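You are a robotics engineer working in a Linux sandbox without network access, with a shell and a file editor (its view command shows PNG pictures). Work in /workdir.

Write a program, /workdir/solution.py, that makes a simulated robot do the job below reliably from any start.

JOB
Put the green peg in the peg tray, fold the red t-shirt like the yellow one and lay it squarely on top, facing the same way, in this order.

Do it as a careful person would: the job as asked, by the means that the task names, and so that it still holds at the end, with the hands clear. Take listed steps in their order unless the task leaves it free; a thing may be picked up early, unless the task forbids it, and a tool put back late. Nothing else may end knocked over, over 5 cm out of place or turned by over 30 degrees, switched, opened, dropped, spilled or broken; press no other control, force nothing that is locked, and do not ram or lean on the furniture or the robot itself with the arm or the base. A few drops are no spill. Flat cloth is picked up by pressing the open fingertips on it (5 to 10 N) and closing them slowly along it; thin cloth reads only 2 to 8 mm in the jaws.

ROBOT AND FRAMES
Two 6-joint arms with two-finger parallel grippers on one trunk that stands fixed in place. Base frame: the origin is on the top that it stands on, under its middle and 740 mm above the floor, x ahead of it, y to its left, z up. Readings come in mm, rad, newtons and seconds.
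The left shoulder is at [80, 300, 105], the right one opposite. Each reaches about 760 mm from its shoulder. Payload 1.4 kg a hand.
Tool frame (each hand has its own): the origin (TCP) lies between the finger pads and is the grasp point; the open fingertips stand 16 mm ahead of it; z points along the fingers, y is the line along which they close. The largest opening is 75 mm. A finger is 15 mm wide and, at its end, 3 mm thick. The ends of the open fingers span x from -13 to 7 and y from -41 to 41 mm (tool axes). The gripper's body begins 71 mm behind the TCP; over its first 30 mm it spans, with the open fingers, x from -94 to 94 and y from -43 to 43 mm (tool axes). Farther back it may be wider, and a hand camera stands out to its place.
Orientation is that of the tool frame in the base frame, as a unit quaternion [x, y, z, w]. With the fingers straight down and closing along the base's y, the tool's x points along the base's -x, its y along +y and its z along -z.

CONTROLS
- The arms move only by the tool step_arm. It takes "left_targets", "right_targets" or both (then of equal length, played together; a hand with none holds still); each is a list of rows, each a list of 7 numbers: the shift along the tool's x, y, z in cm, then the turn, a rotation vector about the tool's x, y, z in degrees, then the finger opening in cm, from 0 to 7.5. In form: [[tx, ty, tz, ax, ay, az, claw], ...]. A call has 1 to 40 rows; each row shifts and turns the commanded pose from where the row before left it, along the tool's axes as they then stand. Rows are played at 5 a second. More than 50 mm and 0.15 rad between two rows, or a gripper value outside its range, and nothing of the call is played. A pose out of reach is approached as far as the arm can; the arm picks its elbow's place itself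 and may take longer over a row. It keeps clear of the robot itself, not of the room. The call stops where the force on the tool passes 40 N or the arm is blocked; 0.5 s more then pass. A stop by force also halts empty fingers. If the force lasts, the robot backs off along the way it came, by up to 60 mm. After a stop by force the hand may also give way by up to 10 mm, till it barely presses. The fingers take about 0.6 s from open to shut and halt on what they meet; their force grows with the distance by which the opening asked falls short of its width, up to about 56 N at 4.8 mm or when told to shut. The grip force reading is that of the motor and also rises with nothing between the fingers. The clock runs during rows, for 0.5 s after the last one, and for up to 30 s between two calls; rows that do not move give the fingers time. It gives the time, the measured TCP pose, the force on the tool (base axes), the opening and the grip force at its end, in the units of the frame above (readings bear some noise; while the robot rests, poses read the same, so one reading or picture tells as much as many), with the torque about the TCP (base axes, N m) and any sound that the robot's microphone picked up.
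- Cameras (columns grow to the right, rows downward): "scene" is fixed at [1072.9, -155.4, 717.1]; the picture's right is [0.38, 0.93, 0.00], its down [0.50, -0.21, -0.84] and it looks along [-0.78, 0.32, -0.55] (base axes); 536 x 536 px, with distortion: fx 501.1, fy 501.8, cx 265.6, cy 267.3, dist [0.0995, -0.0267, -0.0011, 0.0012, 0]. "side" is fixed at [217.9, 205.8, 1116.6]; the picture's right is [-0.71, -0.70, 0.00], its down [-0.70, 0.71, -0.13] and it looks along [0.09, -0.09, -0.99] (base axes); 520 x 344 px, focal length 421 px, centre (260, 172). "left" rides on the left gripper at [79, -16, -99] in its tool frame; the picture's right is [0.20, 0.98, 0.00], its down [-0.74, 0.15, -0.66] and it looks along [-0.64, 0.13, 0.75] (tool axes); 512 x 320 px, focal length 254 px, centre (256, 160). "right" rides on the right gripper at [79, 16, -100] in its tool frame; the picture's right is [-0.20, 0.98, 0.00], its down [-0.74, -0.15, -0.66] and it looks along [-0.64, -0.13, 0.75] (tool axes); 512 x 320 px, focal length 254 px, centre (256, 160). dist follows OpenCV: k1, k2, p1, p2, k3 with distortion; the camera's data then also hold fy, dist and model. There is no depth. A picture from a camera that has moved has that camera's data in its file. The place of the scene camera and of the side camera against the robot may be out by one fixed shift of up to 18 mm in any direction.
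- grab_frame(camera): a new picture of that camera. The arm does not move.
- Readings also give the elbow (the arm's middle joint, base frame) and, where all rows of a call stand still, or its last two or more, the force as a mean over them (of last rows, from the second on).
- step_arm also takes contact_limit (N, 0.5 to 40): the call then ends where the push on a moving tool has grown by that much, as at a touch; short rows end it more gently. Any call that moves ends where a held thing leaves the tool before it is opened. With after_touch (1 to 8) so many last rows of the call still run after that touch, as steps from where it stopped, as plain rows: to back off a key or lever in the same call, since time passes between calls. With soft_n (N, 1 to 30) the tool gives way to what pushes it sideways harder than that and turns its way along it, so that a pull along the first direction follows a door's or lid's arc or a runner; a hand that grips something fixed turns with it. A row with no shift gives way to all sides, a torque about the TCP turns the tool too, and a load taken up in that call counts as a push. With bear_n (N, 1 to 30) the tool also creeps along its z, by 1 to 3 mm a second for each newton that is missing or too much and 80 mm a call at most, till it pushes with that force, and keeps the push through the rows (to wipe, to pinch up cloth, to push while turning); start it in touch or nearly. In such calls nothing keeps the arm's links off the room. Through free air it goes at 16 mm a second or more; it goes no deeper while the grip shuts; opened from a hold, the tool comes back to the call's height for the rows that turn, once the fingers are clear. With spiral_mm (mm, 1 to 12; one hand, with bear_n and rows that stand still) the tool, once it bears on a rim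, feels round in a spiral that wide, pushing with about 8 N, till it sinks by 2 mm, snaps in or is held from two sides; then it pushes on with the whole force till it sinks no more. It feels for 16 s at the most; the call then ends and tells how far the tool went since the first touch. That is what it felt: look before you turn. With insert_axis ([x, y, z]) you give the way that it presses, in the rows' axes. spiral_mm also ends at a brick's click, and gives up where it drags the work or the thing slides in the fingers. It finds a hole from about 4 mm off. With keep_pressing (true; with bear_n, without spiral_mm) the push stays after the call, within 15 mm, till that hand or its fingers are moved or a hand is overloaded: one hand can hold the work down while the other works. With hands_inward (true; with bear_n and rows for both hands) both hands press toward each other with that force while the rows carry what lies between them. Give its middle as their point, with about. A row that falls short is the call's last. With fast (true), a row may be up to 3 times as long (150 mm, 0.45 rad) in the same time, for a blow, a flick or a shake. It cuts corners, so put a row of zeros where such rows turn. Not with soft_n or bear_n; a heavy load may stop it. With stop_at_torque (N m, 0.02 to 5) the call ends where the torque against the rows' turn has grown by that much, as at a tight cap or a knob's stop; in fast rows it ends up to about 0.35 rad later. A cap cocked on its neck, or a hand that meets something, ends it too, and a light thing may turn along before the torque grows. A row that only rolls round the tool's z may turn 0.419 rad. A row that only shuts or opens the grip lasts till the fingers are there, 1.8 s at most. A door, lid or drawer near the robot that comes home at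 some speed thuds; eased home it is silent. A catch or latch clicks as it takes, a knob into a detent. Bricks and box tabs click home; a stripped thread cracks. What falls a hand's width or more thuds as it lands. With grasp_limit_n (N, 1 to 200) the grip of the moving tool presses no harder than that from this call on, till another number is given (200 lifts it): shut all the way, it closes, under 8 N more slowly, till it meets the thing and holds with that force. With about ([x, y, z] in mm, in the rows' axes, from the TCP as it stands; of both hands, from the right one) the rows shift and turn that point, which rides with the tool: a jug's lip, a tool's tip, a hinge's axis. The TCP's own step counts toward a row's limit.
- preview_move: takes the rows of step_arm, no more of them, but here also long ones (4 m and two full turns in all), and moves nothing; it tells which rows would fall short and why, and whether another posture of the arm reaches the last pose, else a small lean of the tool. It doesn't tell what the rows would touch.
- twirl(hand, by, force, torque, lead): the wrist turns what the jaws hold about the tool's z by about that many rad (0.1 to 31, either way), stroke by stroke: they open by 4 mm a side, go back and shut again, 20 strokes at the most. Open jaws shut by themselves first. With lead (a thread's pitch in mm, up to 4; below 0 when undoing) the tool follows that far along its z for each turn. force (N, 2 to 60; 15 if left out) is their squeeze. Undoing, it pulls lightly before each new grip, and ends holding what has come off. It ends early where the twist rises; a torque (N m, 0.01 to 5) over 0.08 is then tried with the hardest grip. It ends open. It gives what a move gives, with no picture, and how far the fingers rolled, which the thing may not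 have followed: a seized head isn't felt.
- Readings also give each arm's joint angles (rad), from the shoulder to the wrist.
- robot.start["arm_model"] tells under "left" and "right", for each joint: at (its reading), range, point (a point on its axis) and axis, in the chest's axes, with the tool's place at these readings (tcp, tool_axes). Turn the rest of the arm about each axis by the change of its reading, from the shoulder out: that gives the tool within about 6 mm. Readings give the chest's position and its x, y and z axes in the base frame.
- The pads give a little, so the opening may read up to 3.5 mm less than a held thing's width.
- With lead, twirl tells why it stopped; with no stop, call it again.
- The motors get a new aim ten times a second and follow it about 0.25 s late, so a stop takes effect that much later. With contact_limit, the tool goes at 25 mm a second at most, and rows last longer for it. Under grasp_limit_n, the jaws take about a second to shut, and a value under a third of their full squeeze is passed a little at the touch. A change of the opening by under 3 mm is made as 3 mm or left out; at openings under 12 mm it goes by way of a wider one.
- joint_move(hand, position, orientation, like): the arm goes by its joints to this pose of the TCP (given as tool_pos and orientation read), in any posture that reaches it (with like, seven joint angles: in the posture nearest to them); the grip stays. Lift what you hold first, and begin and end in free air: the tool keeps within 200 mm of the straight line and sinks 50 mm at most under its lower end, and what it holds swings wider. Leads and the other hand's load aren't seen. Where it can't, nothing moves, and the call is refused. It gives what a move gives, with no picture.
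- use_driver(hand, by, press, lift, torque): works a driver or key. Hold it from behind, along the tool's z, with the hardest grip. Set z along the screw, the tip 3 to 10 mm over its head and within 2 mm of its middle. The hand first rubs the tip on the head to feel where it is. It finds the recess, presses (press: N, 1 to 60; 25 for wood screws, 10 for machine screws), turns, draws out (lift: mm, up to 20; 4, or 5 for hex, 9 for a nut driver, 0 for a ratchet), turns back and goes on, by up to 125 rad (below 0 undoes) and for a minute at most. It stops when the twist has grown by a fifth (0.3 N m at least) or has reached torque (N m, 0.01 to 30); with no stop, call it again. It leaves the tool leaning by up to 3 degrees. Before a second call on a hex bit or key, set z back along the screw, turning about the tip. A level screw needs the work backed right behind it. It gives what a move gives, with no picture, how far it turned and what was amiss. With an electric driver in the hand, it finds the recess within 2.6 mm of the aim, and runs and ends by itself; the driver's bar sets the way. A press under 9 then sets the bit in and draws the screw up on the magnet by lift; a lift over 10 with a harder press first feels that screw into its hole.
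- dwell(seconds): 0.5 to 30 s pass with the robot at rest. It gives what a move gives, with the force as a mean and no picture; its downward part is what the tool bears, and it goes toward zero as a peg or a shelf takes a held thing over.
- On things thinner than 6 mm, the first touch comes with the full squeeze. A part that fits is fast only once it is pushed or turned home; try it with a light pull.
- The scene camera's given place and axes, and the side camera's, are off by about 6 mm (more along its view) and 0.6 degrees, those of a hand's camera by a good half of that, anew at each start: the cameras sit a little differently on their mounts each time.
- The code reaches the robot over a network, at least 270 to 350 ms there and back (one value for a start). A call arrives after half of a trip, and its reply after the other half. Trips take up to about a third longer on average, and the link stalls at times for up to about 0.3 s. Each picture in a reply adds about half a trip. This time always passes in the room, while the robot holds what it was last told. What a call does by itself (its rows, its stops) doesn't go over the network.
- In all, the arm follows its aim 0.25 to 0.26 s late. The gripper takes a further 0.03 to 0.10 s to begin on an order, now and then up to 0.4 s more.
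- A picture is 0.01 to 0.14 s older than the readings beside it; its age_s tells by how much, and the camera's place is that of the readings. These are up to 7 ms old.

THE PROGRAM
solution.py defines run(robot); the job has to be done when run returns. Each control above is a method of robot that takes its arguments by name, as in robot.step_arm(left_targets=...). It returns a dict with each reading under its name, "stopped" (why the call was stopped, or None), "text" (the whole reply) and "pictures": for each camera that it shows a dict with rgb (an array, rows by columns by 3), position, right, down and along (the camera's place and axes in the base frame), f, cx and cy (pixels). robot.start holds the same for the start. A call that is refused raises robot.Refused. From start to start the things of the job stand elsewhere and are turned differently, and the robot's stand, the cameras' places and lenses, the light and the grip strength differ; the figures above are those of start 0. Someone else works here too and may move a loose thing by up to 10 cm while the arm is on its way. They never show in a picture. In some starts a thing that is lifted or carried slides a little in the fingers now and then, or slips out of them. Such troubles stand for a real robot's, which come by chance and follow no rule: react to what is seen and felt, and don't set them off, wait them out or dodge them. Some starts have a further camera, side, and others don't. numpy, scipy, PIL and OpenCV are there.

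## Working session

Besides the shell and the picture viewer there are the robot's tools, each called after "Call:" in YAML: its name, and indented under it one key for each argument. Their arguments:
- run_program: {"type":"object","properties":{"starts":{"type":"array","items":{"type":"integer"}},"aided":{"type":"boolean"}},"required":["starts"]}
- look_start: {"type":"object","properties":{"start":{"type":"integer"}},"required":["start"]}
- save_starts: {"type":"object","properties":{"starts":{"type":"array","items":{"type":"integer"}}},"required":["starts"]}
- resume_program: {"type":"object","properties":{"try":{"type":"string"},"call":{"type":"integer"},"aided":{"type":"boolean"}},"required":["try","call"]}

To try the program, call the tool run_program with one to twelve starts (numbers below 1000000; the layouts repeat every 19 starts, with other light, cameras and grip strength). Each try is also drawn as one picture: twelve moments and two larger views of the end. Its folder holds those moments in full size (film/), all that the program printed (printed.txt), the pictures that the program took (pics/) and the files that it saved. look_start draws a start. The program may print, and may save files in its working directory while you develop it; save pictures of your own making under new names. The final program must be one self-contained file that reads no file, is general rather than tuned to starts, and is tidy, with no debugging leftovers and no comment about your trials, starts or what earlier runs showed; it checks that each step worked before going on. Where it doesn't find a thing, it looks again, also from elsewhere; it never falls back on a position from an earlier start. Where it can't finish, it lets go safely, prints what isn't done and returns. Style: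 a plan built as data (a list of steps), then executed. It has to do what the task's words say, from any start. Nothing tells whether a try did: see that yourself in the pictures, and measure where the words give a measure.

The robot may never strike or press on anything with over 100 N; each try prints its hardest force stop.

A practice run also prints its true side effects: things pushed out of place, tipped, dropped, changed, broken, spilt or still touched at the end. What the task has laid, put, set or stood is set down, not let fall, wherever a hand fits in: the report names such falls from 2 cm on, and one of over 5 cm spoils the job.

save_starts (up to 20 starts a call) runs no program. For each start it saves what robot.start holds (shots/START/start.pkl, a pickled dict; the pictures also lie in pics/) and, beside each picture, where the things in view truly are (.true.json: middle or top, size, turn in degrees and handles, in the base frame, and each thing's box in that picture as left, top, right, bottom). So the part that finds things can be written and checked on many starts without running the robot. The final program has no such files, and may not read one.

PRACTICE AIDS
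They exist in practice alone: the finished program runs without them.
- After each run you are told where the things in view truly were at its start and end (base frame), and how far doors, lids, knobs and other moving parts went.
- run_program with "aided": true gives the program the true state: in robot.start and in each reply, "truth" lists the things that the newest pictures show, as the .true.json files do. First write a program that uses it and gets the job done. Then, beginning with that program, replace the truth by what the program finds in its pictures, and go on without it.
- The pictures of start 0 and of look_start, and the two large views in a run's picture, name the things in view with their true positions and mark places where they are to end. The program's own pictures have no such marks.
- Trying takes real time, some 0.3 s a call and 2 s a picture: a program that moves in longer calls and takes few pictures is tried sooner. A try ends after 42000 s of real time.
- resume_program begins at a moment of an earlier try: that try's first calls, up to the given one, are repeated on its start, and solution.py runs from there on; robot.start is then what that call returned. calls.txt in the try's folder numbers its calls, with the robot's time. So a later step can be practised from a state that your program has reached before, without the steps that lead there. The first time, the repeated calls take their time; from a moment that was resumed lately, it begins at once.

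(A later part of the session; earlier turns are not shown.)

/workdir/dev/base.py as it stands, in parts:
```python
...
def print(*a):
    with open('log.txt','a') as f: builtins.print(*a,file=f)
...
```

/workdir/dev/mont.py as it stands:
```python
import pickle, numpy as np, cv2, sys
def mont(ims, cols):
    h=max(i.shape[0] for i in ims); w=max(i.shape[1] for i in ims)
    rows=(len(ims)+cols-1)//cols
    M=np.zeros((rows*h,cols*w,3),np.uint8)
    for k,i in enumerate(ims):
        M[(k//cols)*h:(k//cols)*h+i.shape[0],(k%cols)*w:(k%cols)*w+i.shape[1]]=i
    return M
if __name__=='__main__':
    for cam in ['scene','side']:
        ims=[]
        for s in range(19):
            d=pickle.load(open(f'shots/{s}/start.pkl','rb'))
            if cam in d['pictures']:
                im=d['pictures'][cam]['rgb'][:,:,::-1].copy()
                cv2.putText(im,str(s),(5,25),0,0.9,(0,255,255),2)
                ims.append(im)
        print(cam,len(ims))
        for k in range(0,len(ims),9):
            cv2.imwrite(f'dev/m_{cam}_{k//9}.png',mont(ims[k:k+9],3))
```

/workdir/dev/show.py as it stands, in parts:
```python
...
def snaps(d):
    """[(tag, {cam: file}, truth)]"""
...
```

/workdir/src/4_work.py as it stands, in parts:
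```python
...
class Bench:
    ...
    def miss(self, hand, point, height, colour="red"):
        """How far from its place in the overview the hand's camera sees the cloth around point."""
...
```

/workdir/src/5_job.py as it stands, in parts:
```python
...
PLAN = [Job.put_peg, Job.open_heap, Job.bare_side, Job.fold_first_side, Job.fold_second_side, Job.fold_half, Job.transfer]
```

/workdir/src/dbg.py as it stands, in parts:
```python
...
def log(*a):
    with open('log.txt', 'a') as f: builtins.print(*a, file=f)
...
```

View /workdir/dev/o.png

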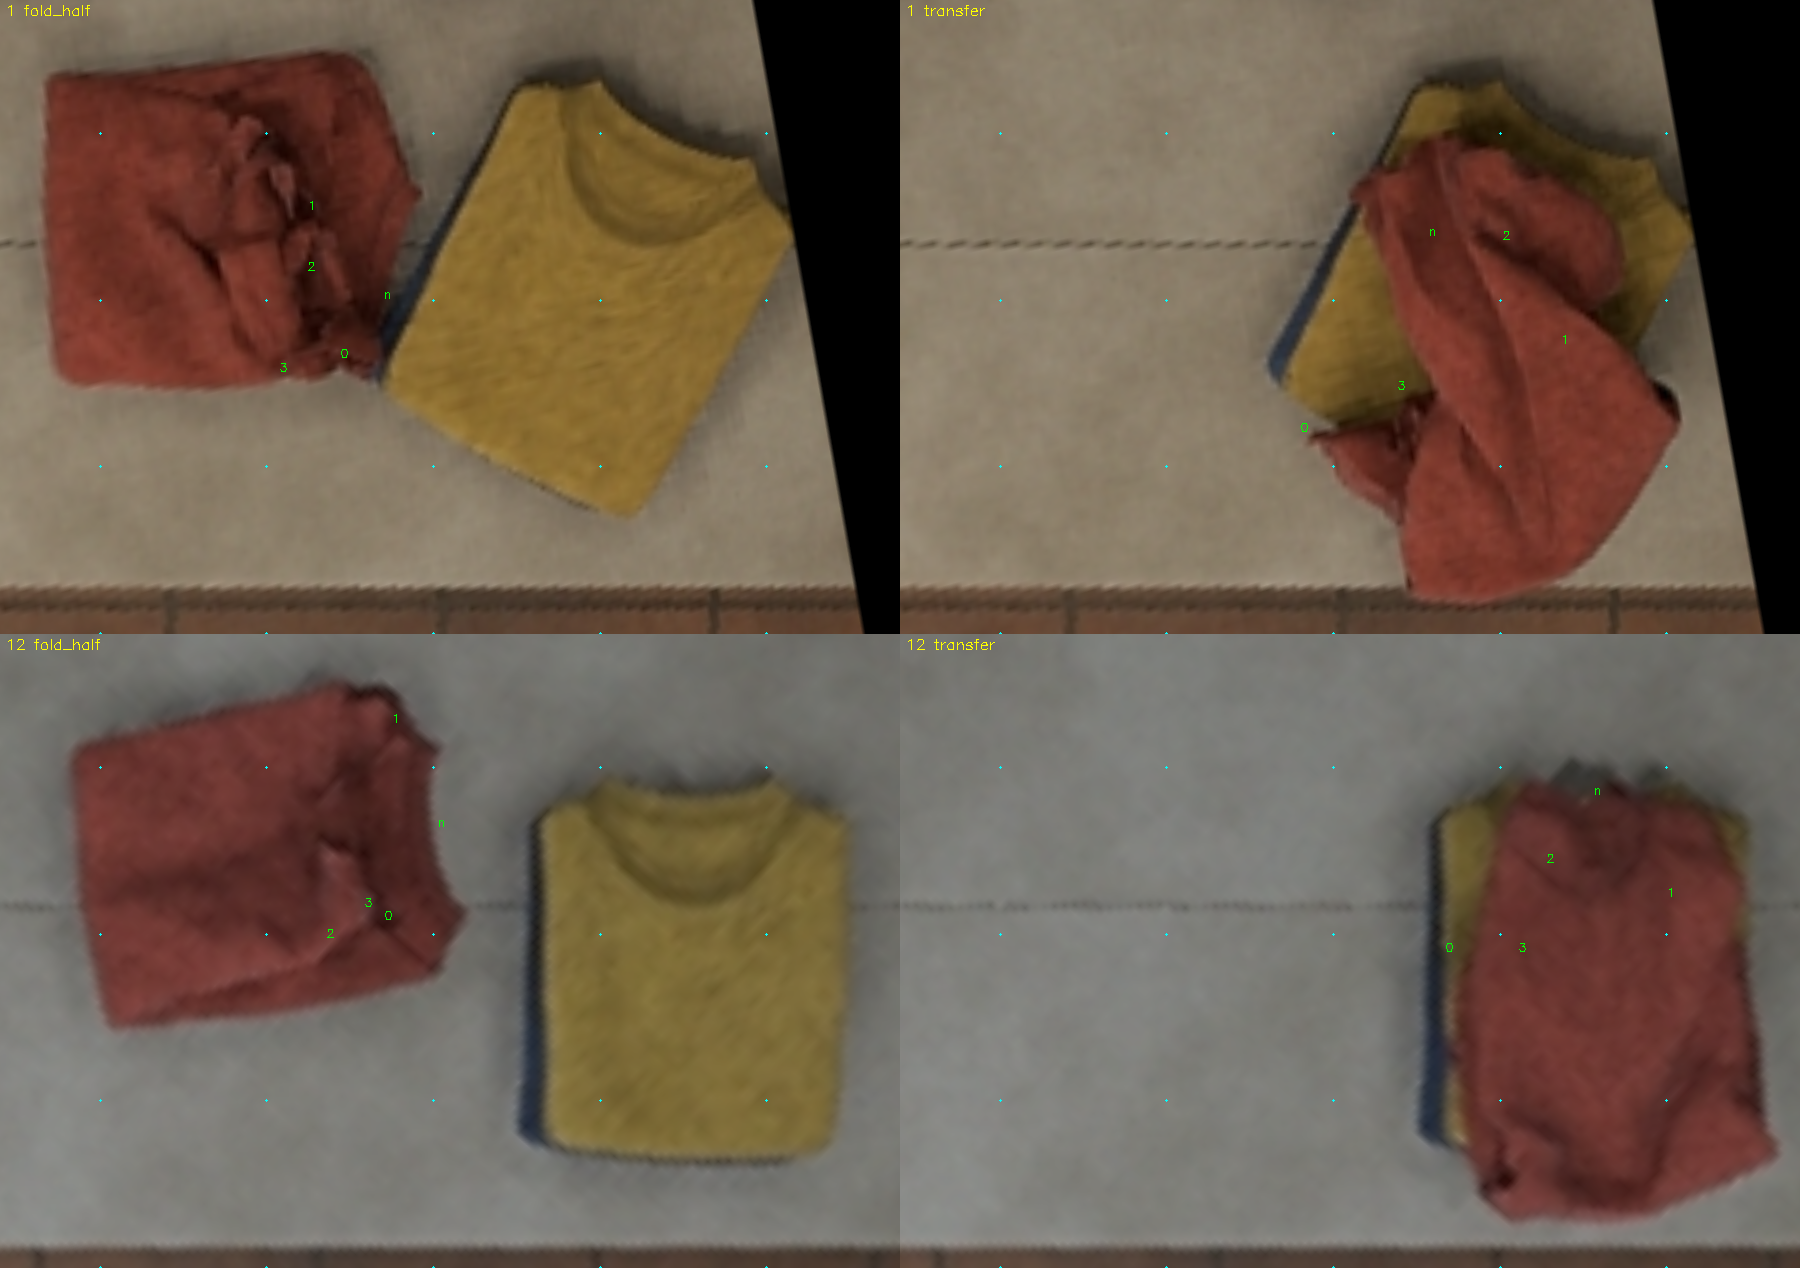

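```bash
cd /workdir; sed -n '/== fold_half/,$p' runs/011_start12/log.txt | cut -c1-230 | grep -v "^\[" | tail -32; python3 - <<'E'
import sys,cv2,numpy as np; sys.path.insert(0,'dev')
from show import *
ims=[]
for s,(x,y) in ((12,(130,270)),(1,(130,300))):
    for tag,got,t in snaps(f'runs/011_start{s}'):
        if tag=='transfer' and 'scene' in got:
            im=cv2.imread(got['scene'])[y:y+236,x:x+270]; im=np.clip(im*1.6,0,255).astype(np.uint8); ims.append(cv2.resize(im,None,fx=2.1,fy=2.1,interpolation=cv2.INTER_CUBIC))
cv2.imwrite('dev/o.png',mont(ims,3))
E
which gcc g++ cc clang; python3 -c "import numba" 
```

```text
== fold_half 0 call 63
   pinch {'left': (array([ 126.5, -159.1,    5. ]), 6)}
     left at [ 125.7 -144.6   46.5] err [-6.8  4.5 -0.5] jerr [-0.5 -0.2  0.6 -0.2 -1.5 -0.1] tilt 1 open 44.3 F [ 0.9 -0.9  2.2]
   miss left [ 126.5 -159.1    5. ] -> [ 4. -2.  0.]
     left at [ 133.2 -159.6   32.2] err [ 2.7  1.4 -2.8] jerr [ 0.1 -0.4  1.2 -0.8  0.5  0.1] tilt 0 open 44.3 F [-3.7  4.9  0.1]
     left at [ 129.3 -164.8   26.1] err [-1.2 -3.7  1.1] jerr [ 0.1 -0.  -0.4 -0.4 -0.2  0.3] tilt 1 open 44.3 F [-1.3  0.4  2.3]
     left at [ 147.6 -164.5    6.2] err [-6.9 -7.3 14. ] jerr [-0.5 -1.2 -1.9  1.  -0.5 -0.5] tilt 1 open 5.0 F [ 0.5 -5.7  7.8]
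     left at [ 430.1 -127.    26. ] err [-1.9  0.1  2. ] jerr [-0.3 -0.2 -0.1  0.4  0.1 -0.4] tilt 35 open 3.4 F [-6.6 -1.9 -1.2]
     left at [ 485.  -126.6  106.8] err [ 6.5 -4.9  2.8] jerr [ 0.  -0.  -1.  -0.9  0.1  0.6] tilt 30 open 26.4 F [-2.  -1.  -0.4]
     left at [479.1 303.6 241. ] err [ 1.6 -2.8  8. ] jerr [-1.5 -0.5 -1.   0.1  1.3 -0.4] tilt 47 open 26.4 F [1.  1.2 3.7]
     right at [-135.9 -536.   238.3] err [-0.4  1.1 -7.3] jerr [ 0.   0.6  0.5  0.5 -0.  -0.4] tilt 44 open 26.4 F [-3.3  1.9 -4.3]
   truth [[473, -189, 40], [478, -71, 21], [438, -199, 5], [461, -181, 17]] neck [505, -133, 2] open 0.27 top 74.0 
== transfer 0 call 73
     left at [ 304.5 -166.    49.4] err [-6.  -2.7 -0.6] jerr [-0.2  0.6 -0.7  0.3 -1.7  0.2] tilt 2 open 56.4 F [-0.2 -0.9  1.4]
   miss left [ 306.6 -161.3    8. ] -> [ 0. -6.  0.]
     left at [ 311.4 -171.9   40.1] err [ 4.9 -4.6  2.1] jerr [ 0.4 -0.1 -0.5 -0.6  0.5  0.3] tilt 1 open 56.4 F [-0.3  0.2  0.8]
     left at [ 308.1 -169.8   29.3] err [ 1.6 -2.5  1.3] jerr [ 0.4  0.3 -0.8  0.2 -0.4  0. ] tilt 0 open 56.4 F [0.4 1.3 1.4]
     left at [ 326.1 -165.1    5. ] err [ 0.4 -1.4  9.7] jerr [-0.3 -1.  -0.9  1.3  0.8 -0.7] tilt 1 open 5.0 F [-6.5  1.3  4.2]
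   attitudes [(1, 0, 82), (1, -1, 80), (1, -1, 76), (2, -1, 71), (2, -1, 67), (2, -1, 66)]
     left at [ 651.3 -106.2  246.1] err [  3.3   0.9 -22.8] jerr [-0.2  1.1  0.2  3.8  2.  -1.1] tilt 81 open 4.0 F [5.6 3.2 0.6]
     left at [ 654.  -298.4   68.5] err [6.  4.2 8.3] jerr [ 0.9 -0.6 -0.6  0.7 -0.8  0.3] tilt 66 open 4.0 F [-7.9  0.2  2.2]
     left at [ 654.1 -355.6  147. ] err [ 6.1 -1.   6.8] jerr [ 0.3  0.1 -0.6 -1.1  0.3 -0. ] tilt 60 open 26.0 F [-2.   0.3 -2.5]
     left at [478.  305.7 235. ] err [ 0.5 -0.7  2. ] jerr [-0.7 -0.5  0.2 -0.4  0.6  0.7] tilt 46 open 26.0 F [2.2 1.1 2.8]
     right at [-133.2 -534.9  247.3] err [2.2 2.2 1.6] jerr [ 0.3 -0.5  0.   0.2  0.3  0.2] tilt 46 open 26.4 F [ 1.  -1.9  3.7]
   truth [[570, -208, 48], [703, -175, 55], [630, -155, 64], [614, -208, 44]] neck [658, -114, 54] open 0.26 top 96.0 which: no gcc in (/usr/local/sbin:/usr/local/bin:/usr/sbin:/usr/bin:/sbin:/bin)
which: no g++ in (/usr/local/sbin:/usr/local/bin:/usr/sbin:/usr/bin:/sbin:/bin)
which: no cc in (/usr/local/sbin:/usr/local/bin:/usr/sbin:/usr/bin:/sbin:/bin)
which: no clang in (/usr/local/sbin:/usr/local/bin:/usr/sbin:/usr/bin:/sbin:/bin)
Traceback (most recent call last):
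  File "<string>", line 1, in <module>
    import numba
ModuleNotFoundError: No module named 'numba'
```

View /workdir/dev/o.png

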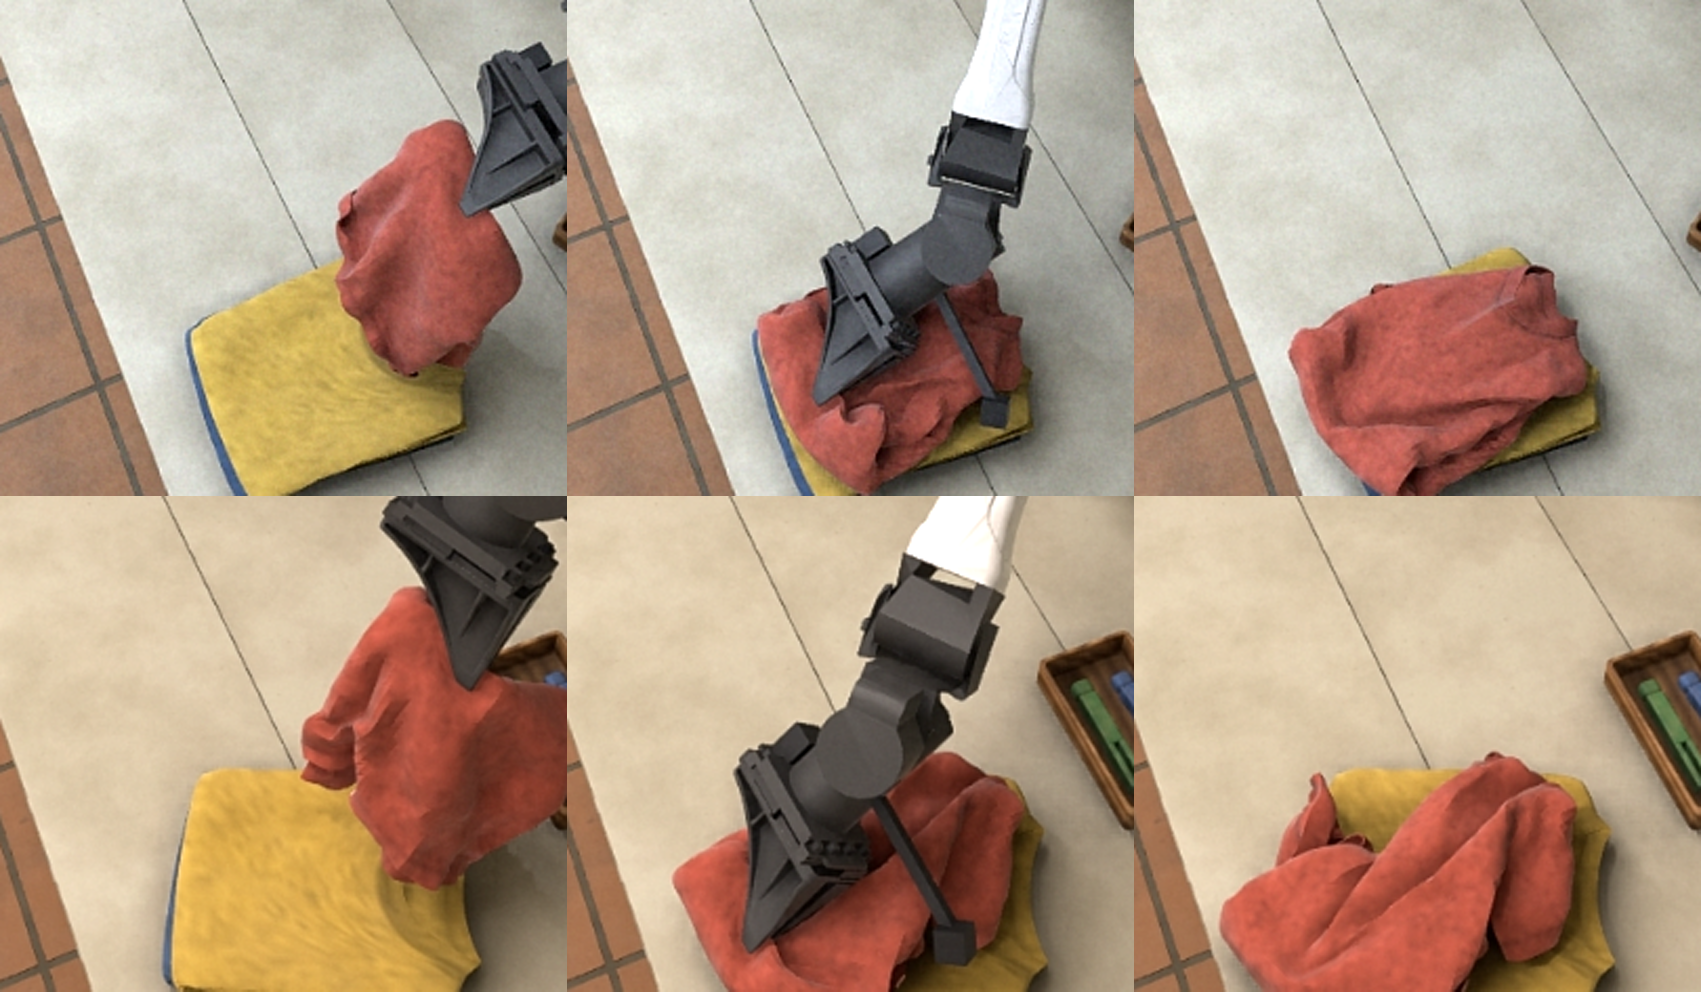

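```bash
cd /workdir
sed -n '/== bare_side 0/,$p' runs/011_start13/log.txt | cut -c1-200 | grep -vE "^\[" | head -42;  python3 - <<'E'
import sys,cv2,numpy as np; sys.path.insert(0,'dev')
from show import *
ims=[]
for s in (13,16):
    k=0
    for tag,got,t in snaps(f'runs/011_start{s}'):
        if tag=='bare_side' and 'right' in got and k<3:
            k+=1; ims.append(cv2.imread(got['right']))
cv2.imwrite('dev/o.png',mont(ims,3))
E
```

```text
== bare_side 0 call 32
   pinch {'right': (array([ 448.3, -257.2,    3. ]), 111), 'left': (array([350.5,  -6.9,   2. ]), -159)}
   STANCE bare_side right [ 448.3 -257.2    3. ] tilt 38 off 2 slant -0.1
     right at [ 461.4 -248.5   57.8] err [11.1  0.7 12.8] jerr [ 0.5  0.3 -2.1 -1.  -1.2 -0.7] tilt 43 open 46.7 F [-7.6 -7.6 -1.5]
     left at [357.   -5.   44.4] err [ 2.4 -0.   0.4] jerr [ 0.   0.  -0.2 -0.1  0.6  0.3] tilt 1 open 47.4 F [ 0.2 -0.2  2.2]
   miss right [ 448.3 -257.2    3. ] -> [40. 14.  0.]
   miss left [350.5  -6.9   2. ] -> [8. 2. 0.]
     right at [ 488.6 -241.4   51.1] err [0.3 1.8 6.1] jerr [ 0.1 -0.4 -0.4  0.4  0.1  0.1] tilt 50 open 46.7 F [0.9 0.4 2. ]
     left at [357.   -7.2  42.4] err [-1.5 -2.3 -1.6] jerr [-0.1  0.2  0.2 -0.5 -0.7  0.1] tilt 1 open 47.4 F [-2.9 -0.1 -0.4]
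   miss right [ 448.3 -257.2    3. ] -> [50. 14.  0.]
   miss left [350.5  -6.9   2. ] -> [8. 0. 0.]
     right at [ 500.7 -243.1   42.7] err [2.4 0.1 9.7] jerr [-0.1 -0.8  0.2 -0.7  0.3 -0.1] tilt 51 open 46.7 F [-0.2 -0.7  3.2]
     left at [358.9  -6.7  31.5] err [ 0.3  0.2 -0.5] jerr [-0.  -0.1  0.2 -0.2  0.2 -0.4] tilt 0 open 47.4 F [ 0.2 -0.1  1.9]
     right at [ 499.5 -224.1   16.6] err [44.5  4.9 72.6] jerr [ 0.2 -3.2 -3.2 -6.4  0.4  0.5] tilt 48 open 0.0 F [3.6 4.  8. ]
     left at [347.9 -11.4   2.2] err [-9.8 -4.5  6.9] jerr [-0.2 -0.6 -1.1  2.  -3.3  0.4] tilt 4 open 7.6 F [ 2.2  0.2 13.6]
   SETBACK the fingers closed on nothing
     left at [353.3  -9.3 115.9] err [5.3 2.1 0.9] jerr [ 0.1 -0.8  0.4 -0.5  1.7  0.2] tilt 2 open 39.8 F [-0.3  0.5 -1.8]
     right at [ 498.9 -227.6  102.2] err [ -0.6  -3.5 -12.8] jerr [-0.4  0.9  0.4 -0.1  0.4  0.6] tilt 55 open 40.0 F [6.1 5.4 0.8]
     left at [471.4 306.  242.3] err [-6.  -0.4  9.4] jerr [ 0.2 -1.5 -0.8  0.9  0.6 -0.2] tilt 47 open 39.8 F [ 0.8 -0.4  0.9]
     right at [-136.9 -532.3  245.1] err [-1.5  4.7 -0.5] jerr [ 0.4 -0.8  0.3  0.7 -1.1  0.7] tilt 45 open 40.0 F [ 0.  -0.1  3. ]
   truth [[479, -262, 8], [250, -363, -98], [138, -274, 25], [361, -7, 8]] neck [127, -47, 2] open 0.68 top 26.0 
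== bare_side 1 call 43
   pinch {'right': (array([ 448.7, -257. ,    3. ]), 112), 'left': (array([343.4,  -7. ,   2. ]), -158)}
   STANCE bare_side right [ 448.7 -257.     3. ] tilt 38 off 2 slant -0.1
     right at [ 502.3 -242.5   52.9] err [3.6 0.5 7.9] jerr [ 0.2 -0.5  0.  -0.9 -0.7  0.2] tilt 53 open 46.0 F [-8.  -6.5 -0.2]
     left at [349.8  -7.7  44.2] err [-1.6 -0.7  0.2] jerr [ 0.4  0.3 -0.3  0.3 -1.1  0.3] tilt 1 open 45.8 F [0.2 1.8 2.3]
   miss right [ 448.7 -257.     3. ] -> [52. 16.  0.]
   miss left [343.4  -7.    2. ] -> [6. 0. 0.]
     right at [ 501.9 -242.7   38.4] err [ 1.2 -1.7  5.4] jerr [-0.1  0.1 -1.2  0.9 -0.4  0.4] tilt 50 open 46.0 F [-4.3 -4.2 -0.3]
     left at [350.9  -6.2  31.3] err [ 1.6  0.7 -0.7] jerr [ 0.2 -0.1  0.3 -0.3  0.4 -0.3] tilt 0 open 45.8 F [0.4 1.9 1.5]
     right at [ 497.5 -222.3   17.1] err [40.8  4.8 73.7] jerr [-0.  -3.2 -4.1 -4.5  1.1  0.1] tilt 47 open 0.0 F [ 4.9  5.4 10.6]
     left at [338.8 -10.5   2.2] err [-10.   -3.7   6.7] jerr [-0.  -0.8 -0.9  1.9 -3.4  0.2] tilt 4 open 8.1 F [-0.9  0.  12. ]
   SETBACK the fingers closed on nothing
     left at [344.3  -7.  113.6] err [ 5.4  3.6 -1.4] jerr [ 0.2 -1.2  1.2 -1.   1.7  0.3] tilt 2 open 40.2 F [ 0.2  0.4 -2.2]
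     right at [ 497.  -225.    98.4] err [ -0.6  -2.7 -16.6] jerr [-0.3  1.9 -1.1  1.1  0.4  0.3] tilt 54 open 40.2 F [6.3 5.8 0.9]
     left at [469.2 303.1 231.8] err [-8.3 -3.2 -1.2] jerr [-0.2 -1.8  1.   0.9  0.9 -0.7] tilt 45 open 40.2 F [-0.4 -1.  -3. ]
     right at [-136.6 -531.6  244.5] err [-1.2  5.5 -1.2] jerr [ 0.2 -0.7  0.3  0.9 -0.6  0.4] tilt 45 open 40.2 F [ 0.6 -0.2  2.3]
   truth [[479, -262, 7], [249, -363, -98], [139, -273, 25], [361, -8, 10]] neck [127, -47, 2] open 0.68 top 26.0 
== bare_side 2 call 51
   pinch {'right': (array([ 448.6, -257.4,    3. ]), 112), 'left': (array([345.9,  -6.3,   2. ]), -158)}
   STANCE bare_side right [ 448.6 -257.4    3. ] tilt 38 off 2 slant -0.1
     right at [ 507.9 -240.3   52.3] err [7.4 1.2 7.3] jerr [ 0.3  1.2 -3.2  0.6 -0.6 -0.3] tilt 54 open 46.2 F [-5.6 -5.8 -0.5]
```

View /workdir/dev/o.png

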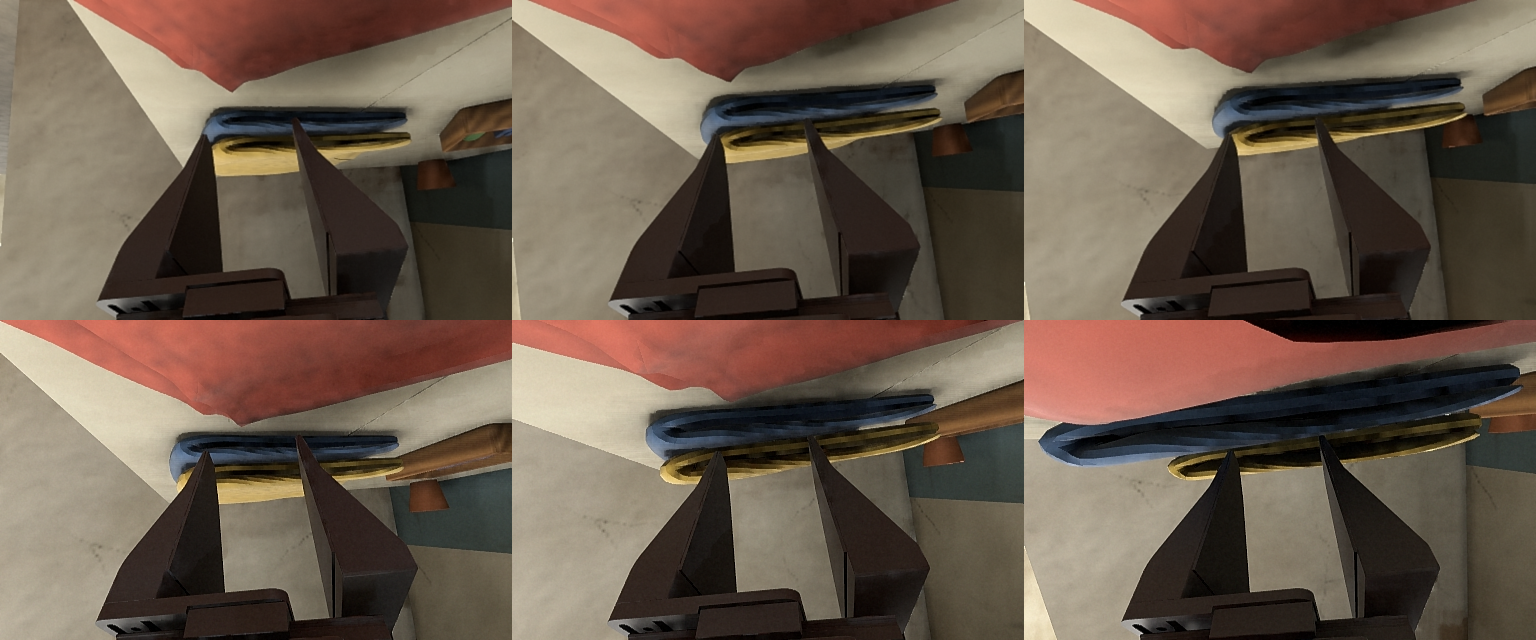

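```bash
cd /workdir; cat > dev/pinchstats.py <<'E'
import re,sys,glob,numpy as np
F={'left':np.array([255,170]),'right':np.array([-170,-255])}
rows=[]
for f in sorted(glob.glob(f'runs/{sys.argv[1]}_start*/log.txt')):
    s=f.split('start')[1].split('/')[0]; miss={}; tag=''
    for l in open(f):
        if l.startswith('=='): tag=l.split()[1]; miss={}
        m=re.match(r'\s+miss (\w+) \[(.*?)\] -> \[(.*?)\]',l)
        if m: miss.setdefault(m[1],[]).append((np.fromstring(m[2],sep=' '),np.fromstring(m[3],sep=' ')))
        m=re.match(r'\s+(\w+) at \[(.*?)\] err \[(.*?)\] jerr.* tilt (\d+) open ([\d.]+) F \[(.*?)\]',l)
        if m and m[1] in miss and float(m[5])<16:
            h=m[1]; p,ms=miss[h][0][0],miss[h][-1][1]; d=p[:2]-F[h]; r=np.linalg.norm(d); d/=r
            at=np.fromstring(m[2],sep=' ')
            rows.append((h,round(r),s,tag,int(m[4]),round(ms[:2]@d),round(ms[:2]@[-d[1],d[0]]),at[2],float(m[5]),np.fromstring(m[6],sep=' ')[2])); del miss[h]
for h in ('right','left'):
    R=[r for r in rows if r[0]==h]
    for lo,hi in ((0,250),(250,330),(330,420),(420,500),(500,560),(560,800)):
        q=np.array([r[4:] for r in R if lo<=r[1]<hi],float)
        if len(q): print(h,lo,hi,len(q),'tilt,rad,lat,z,open,Fz mean',q.mean(0).round(1),'sd',q.std(0).round(1))
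for r in sorted(rows):
    if r[1]>=540: print(r)
E
python3 dev/pinchstats.py 011
```

```text
right 0 250 7 tilt,rad,lat,z,open,Fz mean [ 1.  -3.9  4.1  2.8  4.  12. ] sd [ 0.5 10.   8.   0.8  1.5  1.5]
right 250 330 21 tilt,rad,lat,z,open,Fz mean [5.8 0.7 4.8 3.8 3.2 8.4] sd [ 8.8 12.3 14.5  2.5  1.1  1.8]
right 330 420 7 tilt,rad,lat,z,open,Fz mean [ 5.3 -2.   0.9  4.5  4.1 10.3] sd [ 4.1 12.2 10.2  3.2  1.1  1.2]
right 420 500 3 tilt,rad,lat,z,open,Fz mean [ 3.3  7.7  6.7  4.7  5.  10.9] sd [ 0.5  8.2 13.5  1.6  0.8  1.6]
right 560 800 13 tilt,rad,lat,z,open,Fz mean [41.5 27.2 10.4 13.7  2.   7.5] sd [10.3 34.1 16.8 13.3  1.5  2.9]
left 0 250 17 tilt,rad,lat,z,open,Fz mean [ 3.6  2.4  4.7  2.4  5.9 10.4] sd [2.6 3.5 7.8 1.2 1.2 3. ]
left 250 330 12 tilt,rad,lat,z,open,Fz mean [17.4  0.2  4.2  5.6  5.4  8.7] sd [16.4  5.6  8.5  6.1  0.8  1.7]
left 330 420 10 tilt,rad,lat,z,open,Fz mean [3.6 3.7 0.2 4.1 5.  7.7] sd [6.5 6.4 7.8 3.1 1.5 2.4]
left 420 500 4 tilt,rad,lat,z,open,Fz mean [ 4.   2.  -8.2  2.4  3.4  8. ] sd [ 2.1  8.5 11.7  3.7  2.7  2. ]
left 500 560 12 tilt,rad,lat,z,open,Fz mean [15.6  2.7 -1.8  3.3  2.6  9. ] sd [15.8  6.6  8.4  4.2  1.1  2.1]
left 560 800 6 tilt,rad,lat,z,open,Fz mean [44.5 18.  28.7 11.7  0.8  8.6] sd [ 3.  16.  23.2  5.7  1.3  1. ]
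('left', 545, '1', 'fold_second_side', 31, 6, -13, np.float64(6.8), 3.0, np.float64(8.2))
('left', 550, '9', 'fold_first_side', 20, -6, 2, np.float64(6.6), 2.6, np.float64(11.5))
('left', 551, '14', 'fold_second_side', 46, 14, 8, np.float64(12.5), 2.3, np.float64(7.8))
('left', 555, '0', 'fold_second_side', 44, 3, 1, np.float64(5.2), 3.4, np.float64(8.0))
('left', 560, '2', 'fold_second_side', 45, 17, 0, np.float64(8.8), 3.2, np.float64(8.2))
('left', 562, '12', 'fold_second_side', 45, 1, 8, np.float64(5.1), 0.0, np.float64(6.8))
('left', 563, '12', 'fold_second_side', 38, -7, 9, np.float64(4.6), 1.9, np.float64(8.4))
('left', 575, '9', 'fold_second_side', 47, 34, 55, np.float64(17.2), 0.0, np.float64(9.6))
('left', 576, '9', 'fold_second_side', 46, 32, 50, np.float64(16.9), 0.0, np.float64(9.2))
('left', 578, '9', 'fold_second_side', 46, 31, 50, np.float64(17.5), 0.0, np.float64(9.6))
('right', 562, '5', 'bare_side', 25, -18, -18, np.float64(4.2), 2.9, np.float64(6.4))
('right', 572, '18', 'bare_side', 34, 24, 11, np.float64(12.6), 2.9, np.float64(9.2))
('right', 584, '14', 'bare_side', 30, -6, 0, np.float64(4.1), 4.1, np.float64(7.7))
('right', 596, '12', 'bare_side', 33, 0, 6, np.float64(7.5), 3.1, np.float64(9.5))
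('right', 600, '1', 'bare_side', 35, -18, -7, np.float64(3.1), 2.6, np.float64(8.0))
('right', 603, '2', 'bare_side', 35, 1, 12, np.float64(6.3), 3.9, np.float64(8.1))
('right', 616, '4', 'bare_side', 46, 50, 15, np.float64(8.4), 2.0, np.float64(8.0))
('right', 618, '13', 'bare_side', 48, 50, 14, np.float64(16.6), 0.0, np.float64(8.0))
('right', 618, '16', 'bare_side', 65, 101, 51, np.float64(56.5), 0.0, np.float64(-1.7))
('right', 619, '13', 'bare_side', 47, 50, 14, np.float64(16.6), 0.0, np.float64(8.7))
('right', 619, '13', 'bare_side', 47, 52, 16, np.float64(17.1), 0.0, np.float64(10.6))
('right', 623, '0', 'bare_side', 45, 14, -8, np.float64(11.5), 3.1, np.float64(8.9))
('right', 628, '9', 'bare_side', 50, 53, 29, np.float64(14.2), 1.4, np.float64(5.9))
```

```bash
cd /workdir; python3 dev/last.py 011 bare_side 0 1 2 4 5 9 12 14 18 res=0.9 u0=-30 u1=560 v0=-420 v1=30 cols=3; python3 - <<'E'
import cv2,numpy as np
im=cv2.imread('/workdir/dev/o.png'); cv2.imwrite('/workdir/dev/o.png',np.clip(im*1.25,0,255).astype(np.uint8))
E
grep -A1 "== fold_first_side 0" runs/011_start*/log.txt | grep pinch | cut -c1-170
```

```text
runs/011_start0/log.txt-   pinch {'right': (array([  69.1, -234.1,    3. ]), 76), 'left': (array([ 417.3, -321.5,    3. ]), 76)}
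runs/011_start1/log.txt-   pinch {'right': (array([  13.1, -209. ,    3. ]), 72), 'left': (array([ 346.7, -319.2,    3. ]), 72)}
runs/011_start12/log.txt-   pinch {'right': (array([  69.2, -236. ,    3. ]), 78), 'left': (array([ 410.5, -310.4,    3. ]), 78)}
runs/011_start14/log.txt-   pinch {'right': (array([  48.9, -218.7,    3. ]), 74), 'left': (array([ 388.6, -313.4,    3. ]), 74)}
runs/011_start18/log.txt-   pinch {'right': (array([  63.7, -288.1,    3. ]), 84), 'left': (array([ 383.5, -321.1,    3. ]), 84)}
runs/011_start2/log.txt-   pinch {'right': (array([  63.7, -261.5,    3. ]), 80), 'left': (array([ 426.7, -322.6,    3. ]), 80)}
runs/011_start4/log.txt-   pinch {'right': (array([  82.6, -223.4,    3. ]), 77), 'left': (array([ 416.2, -299. ,    3. ]), 77)}
runs/011_start5/log.txt-   pinch {'right': (array([  -5.9, -155.4,    3. ]), 64), 'left': (array([ 326.3, -317.3,    3. ]), 64)}
runs/011_start9/log.txt-   pinch {'right': (array([ 117.4, -305.8,    3. ]), 83), 'left': (array([ 441.1, -347.1,    3. ]), 83)}
```

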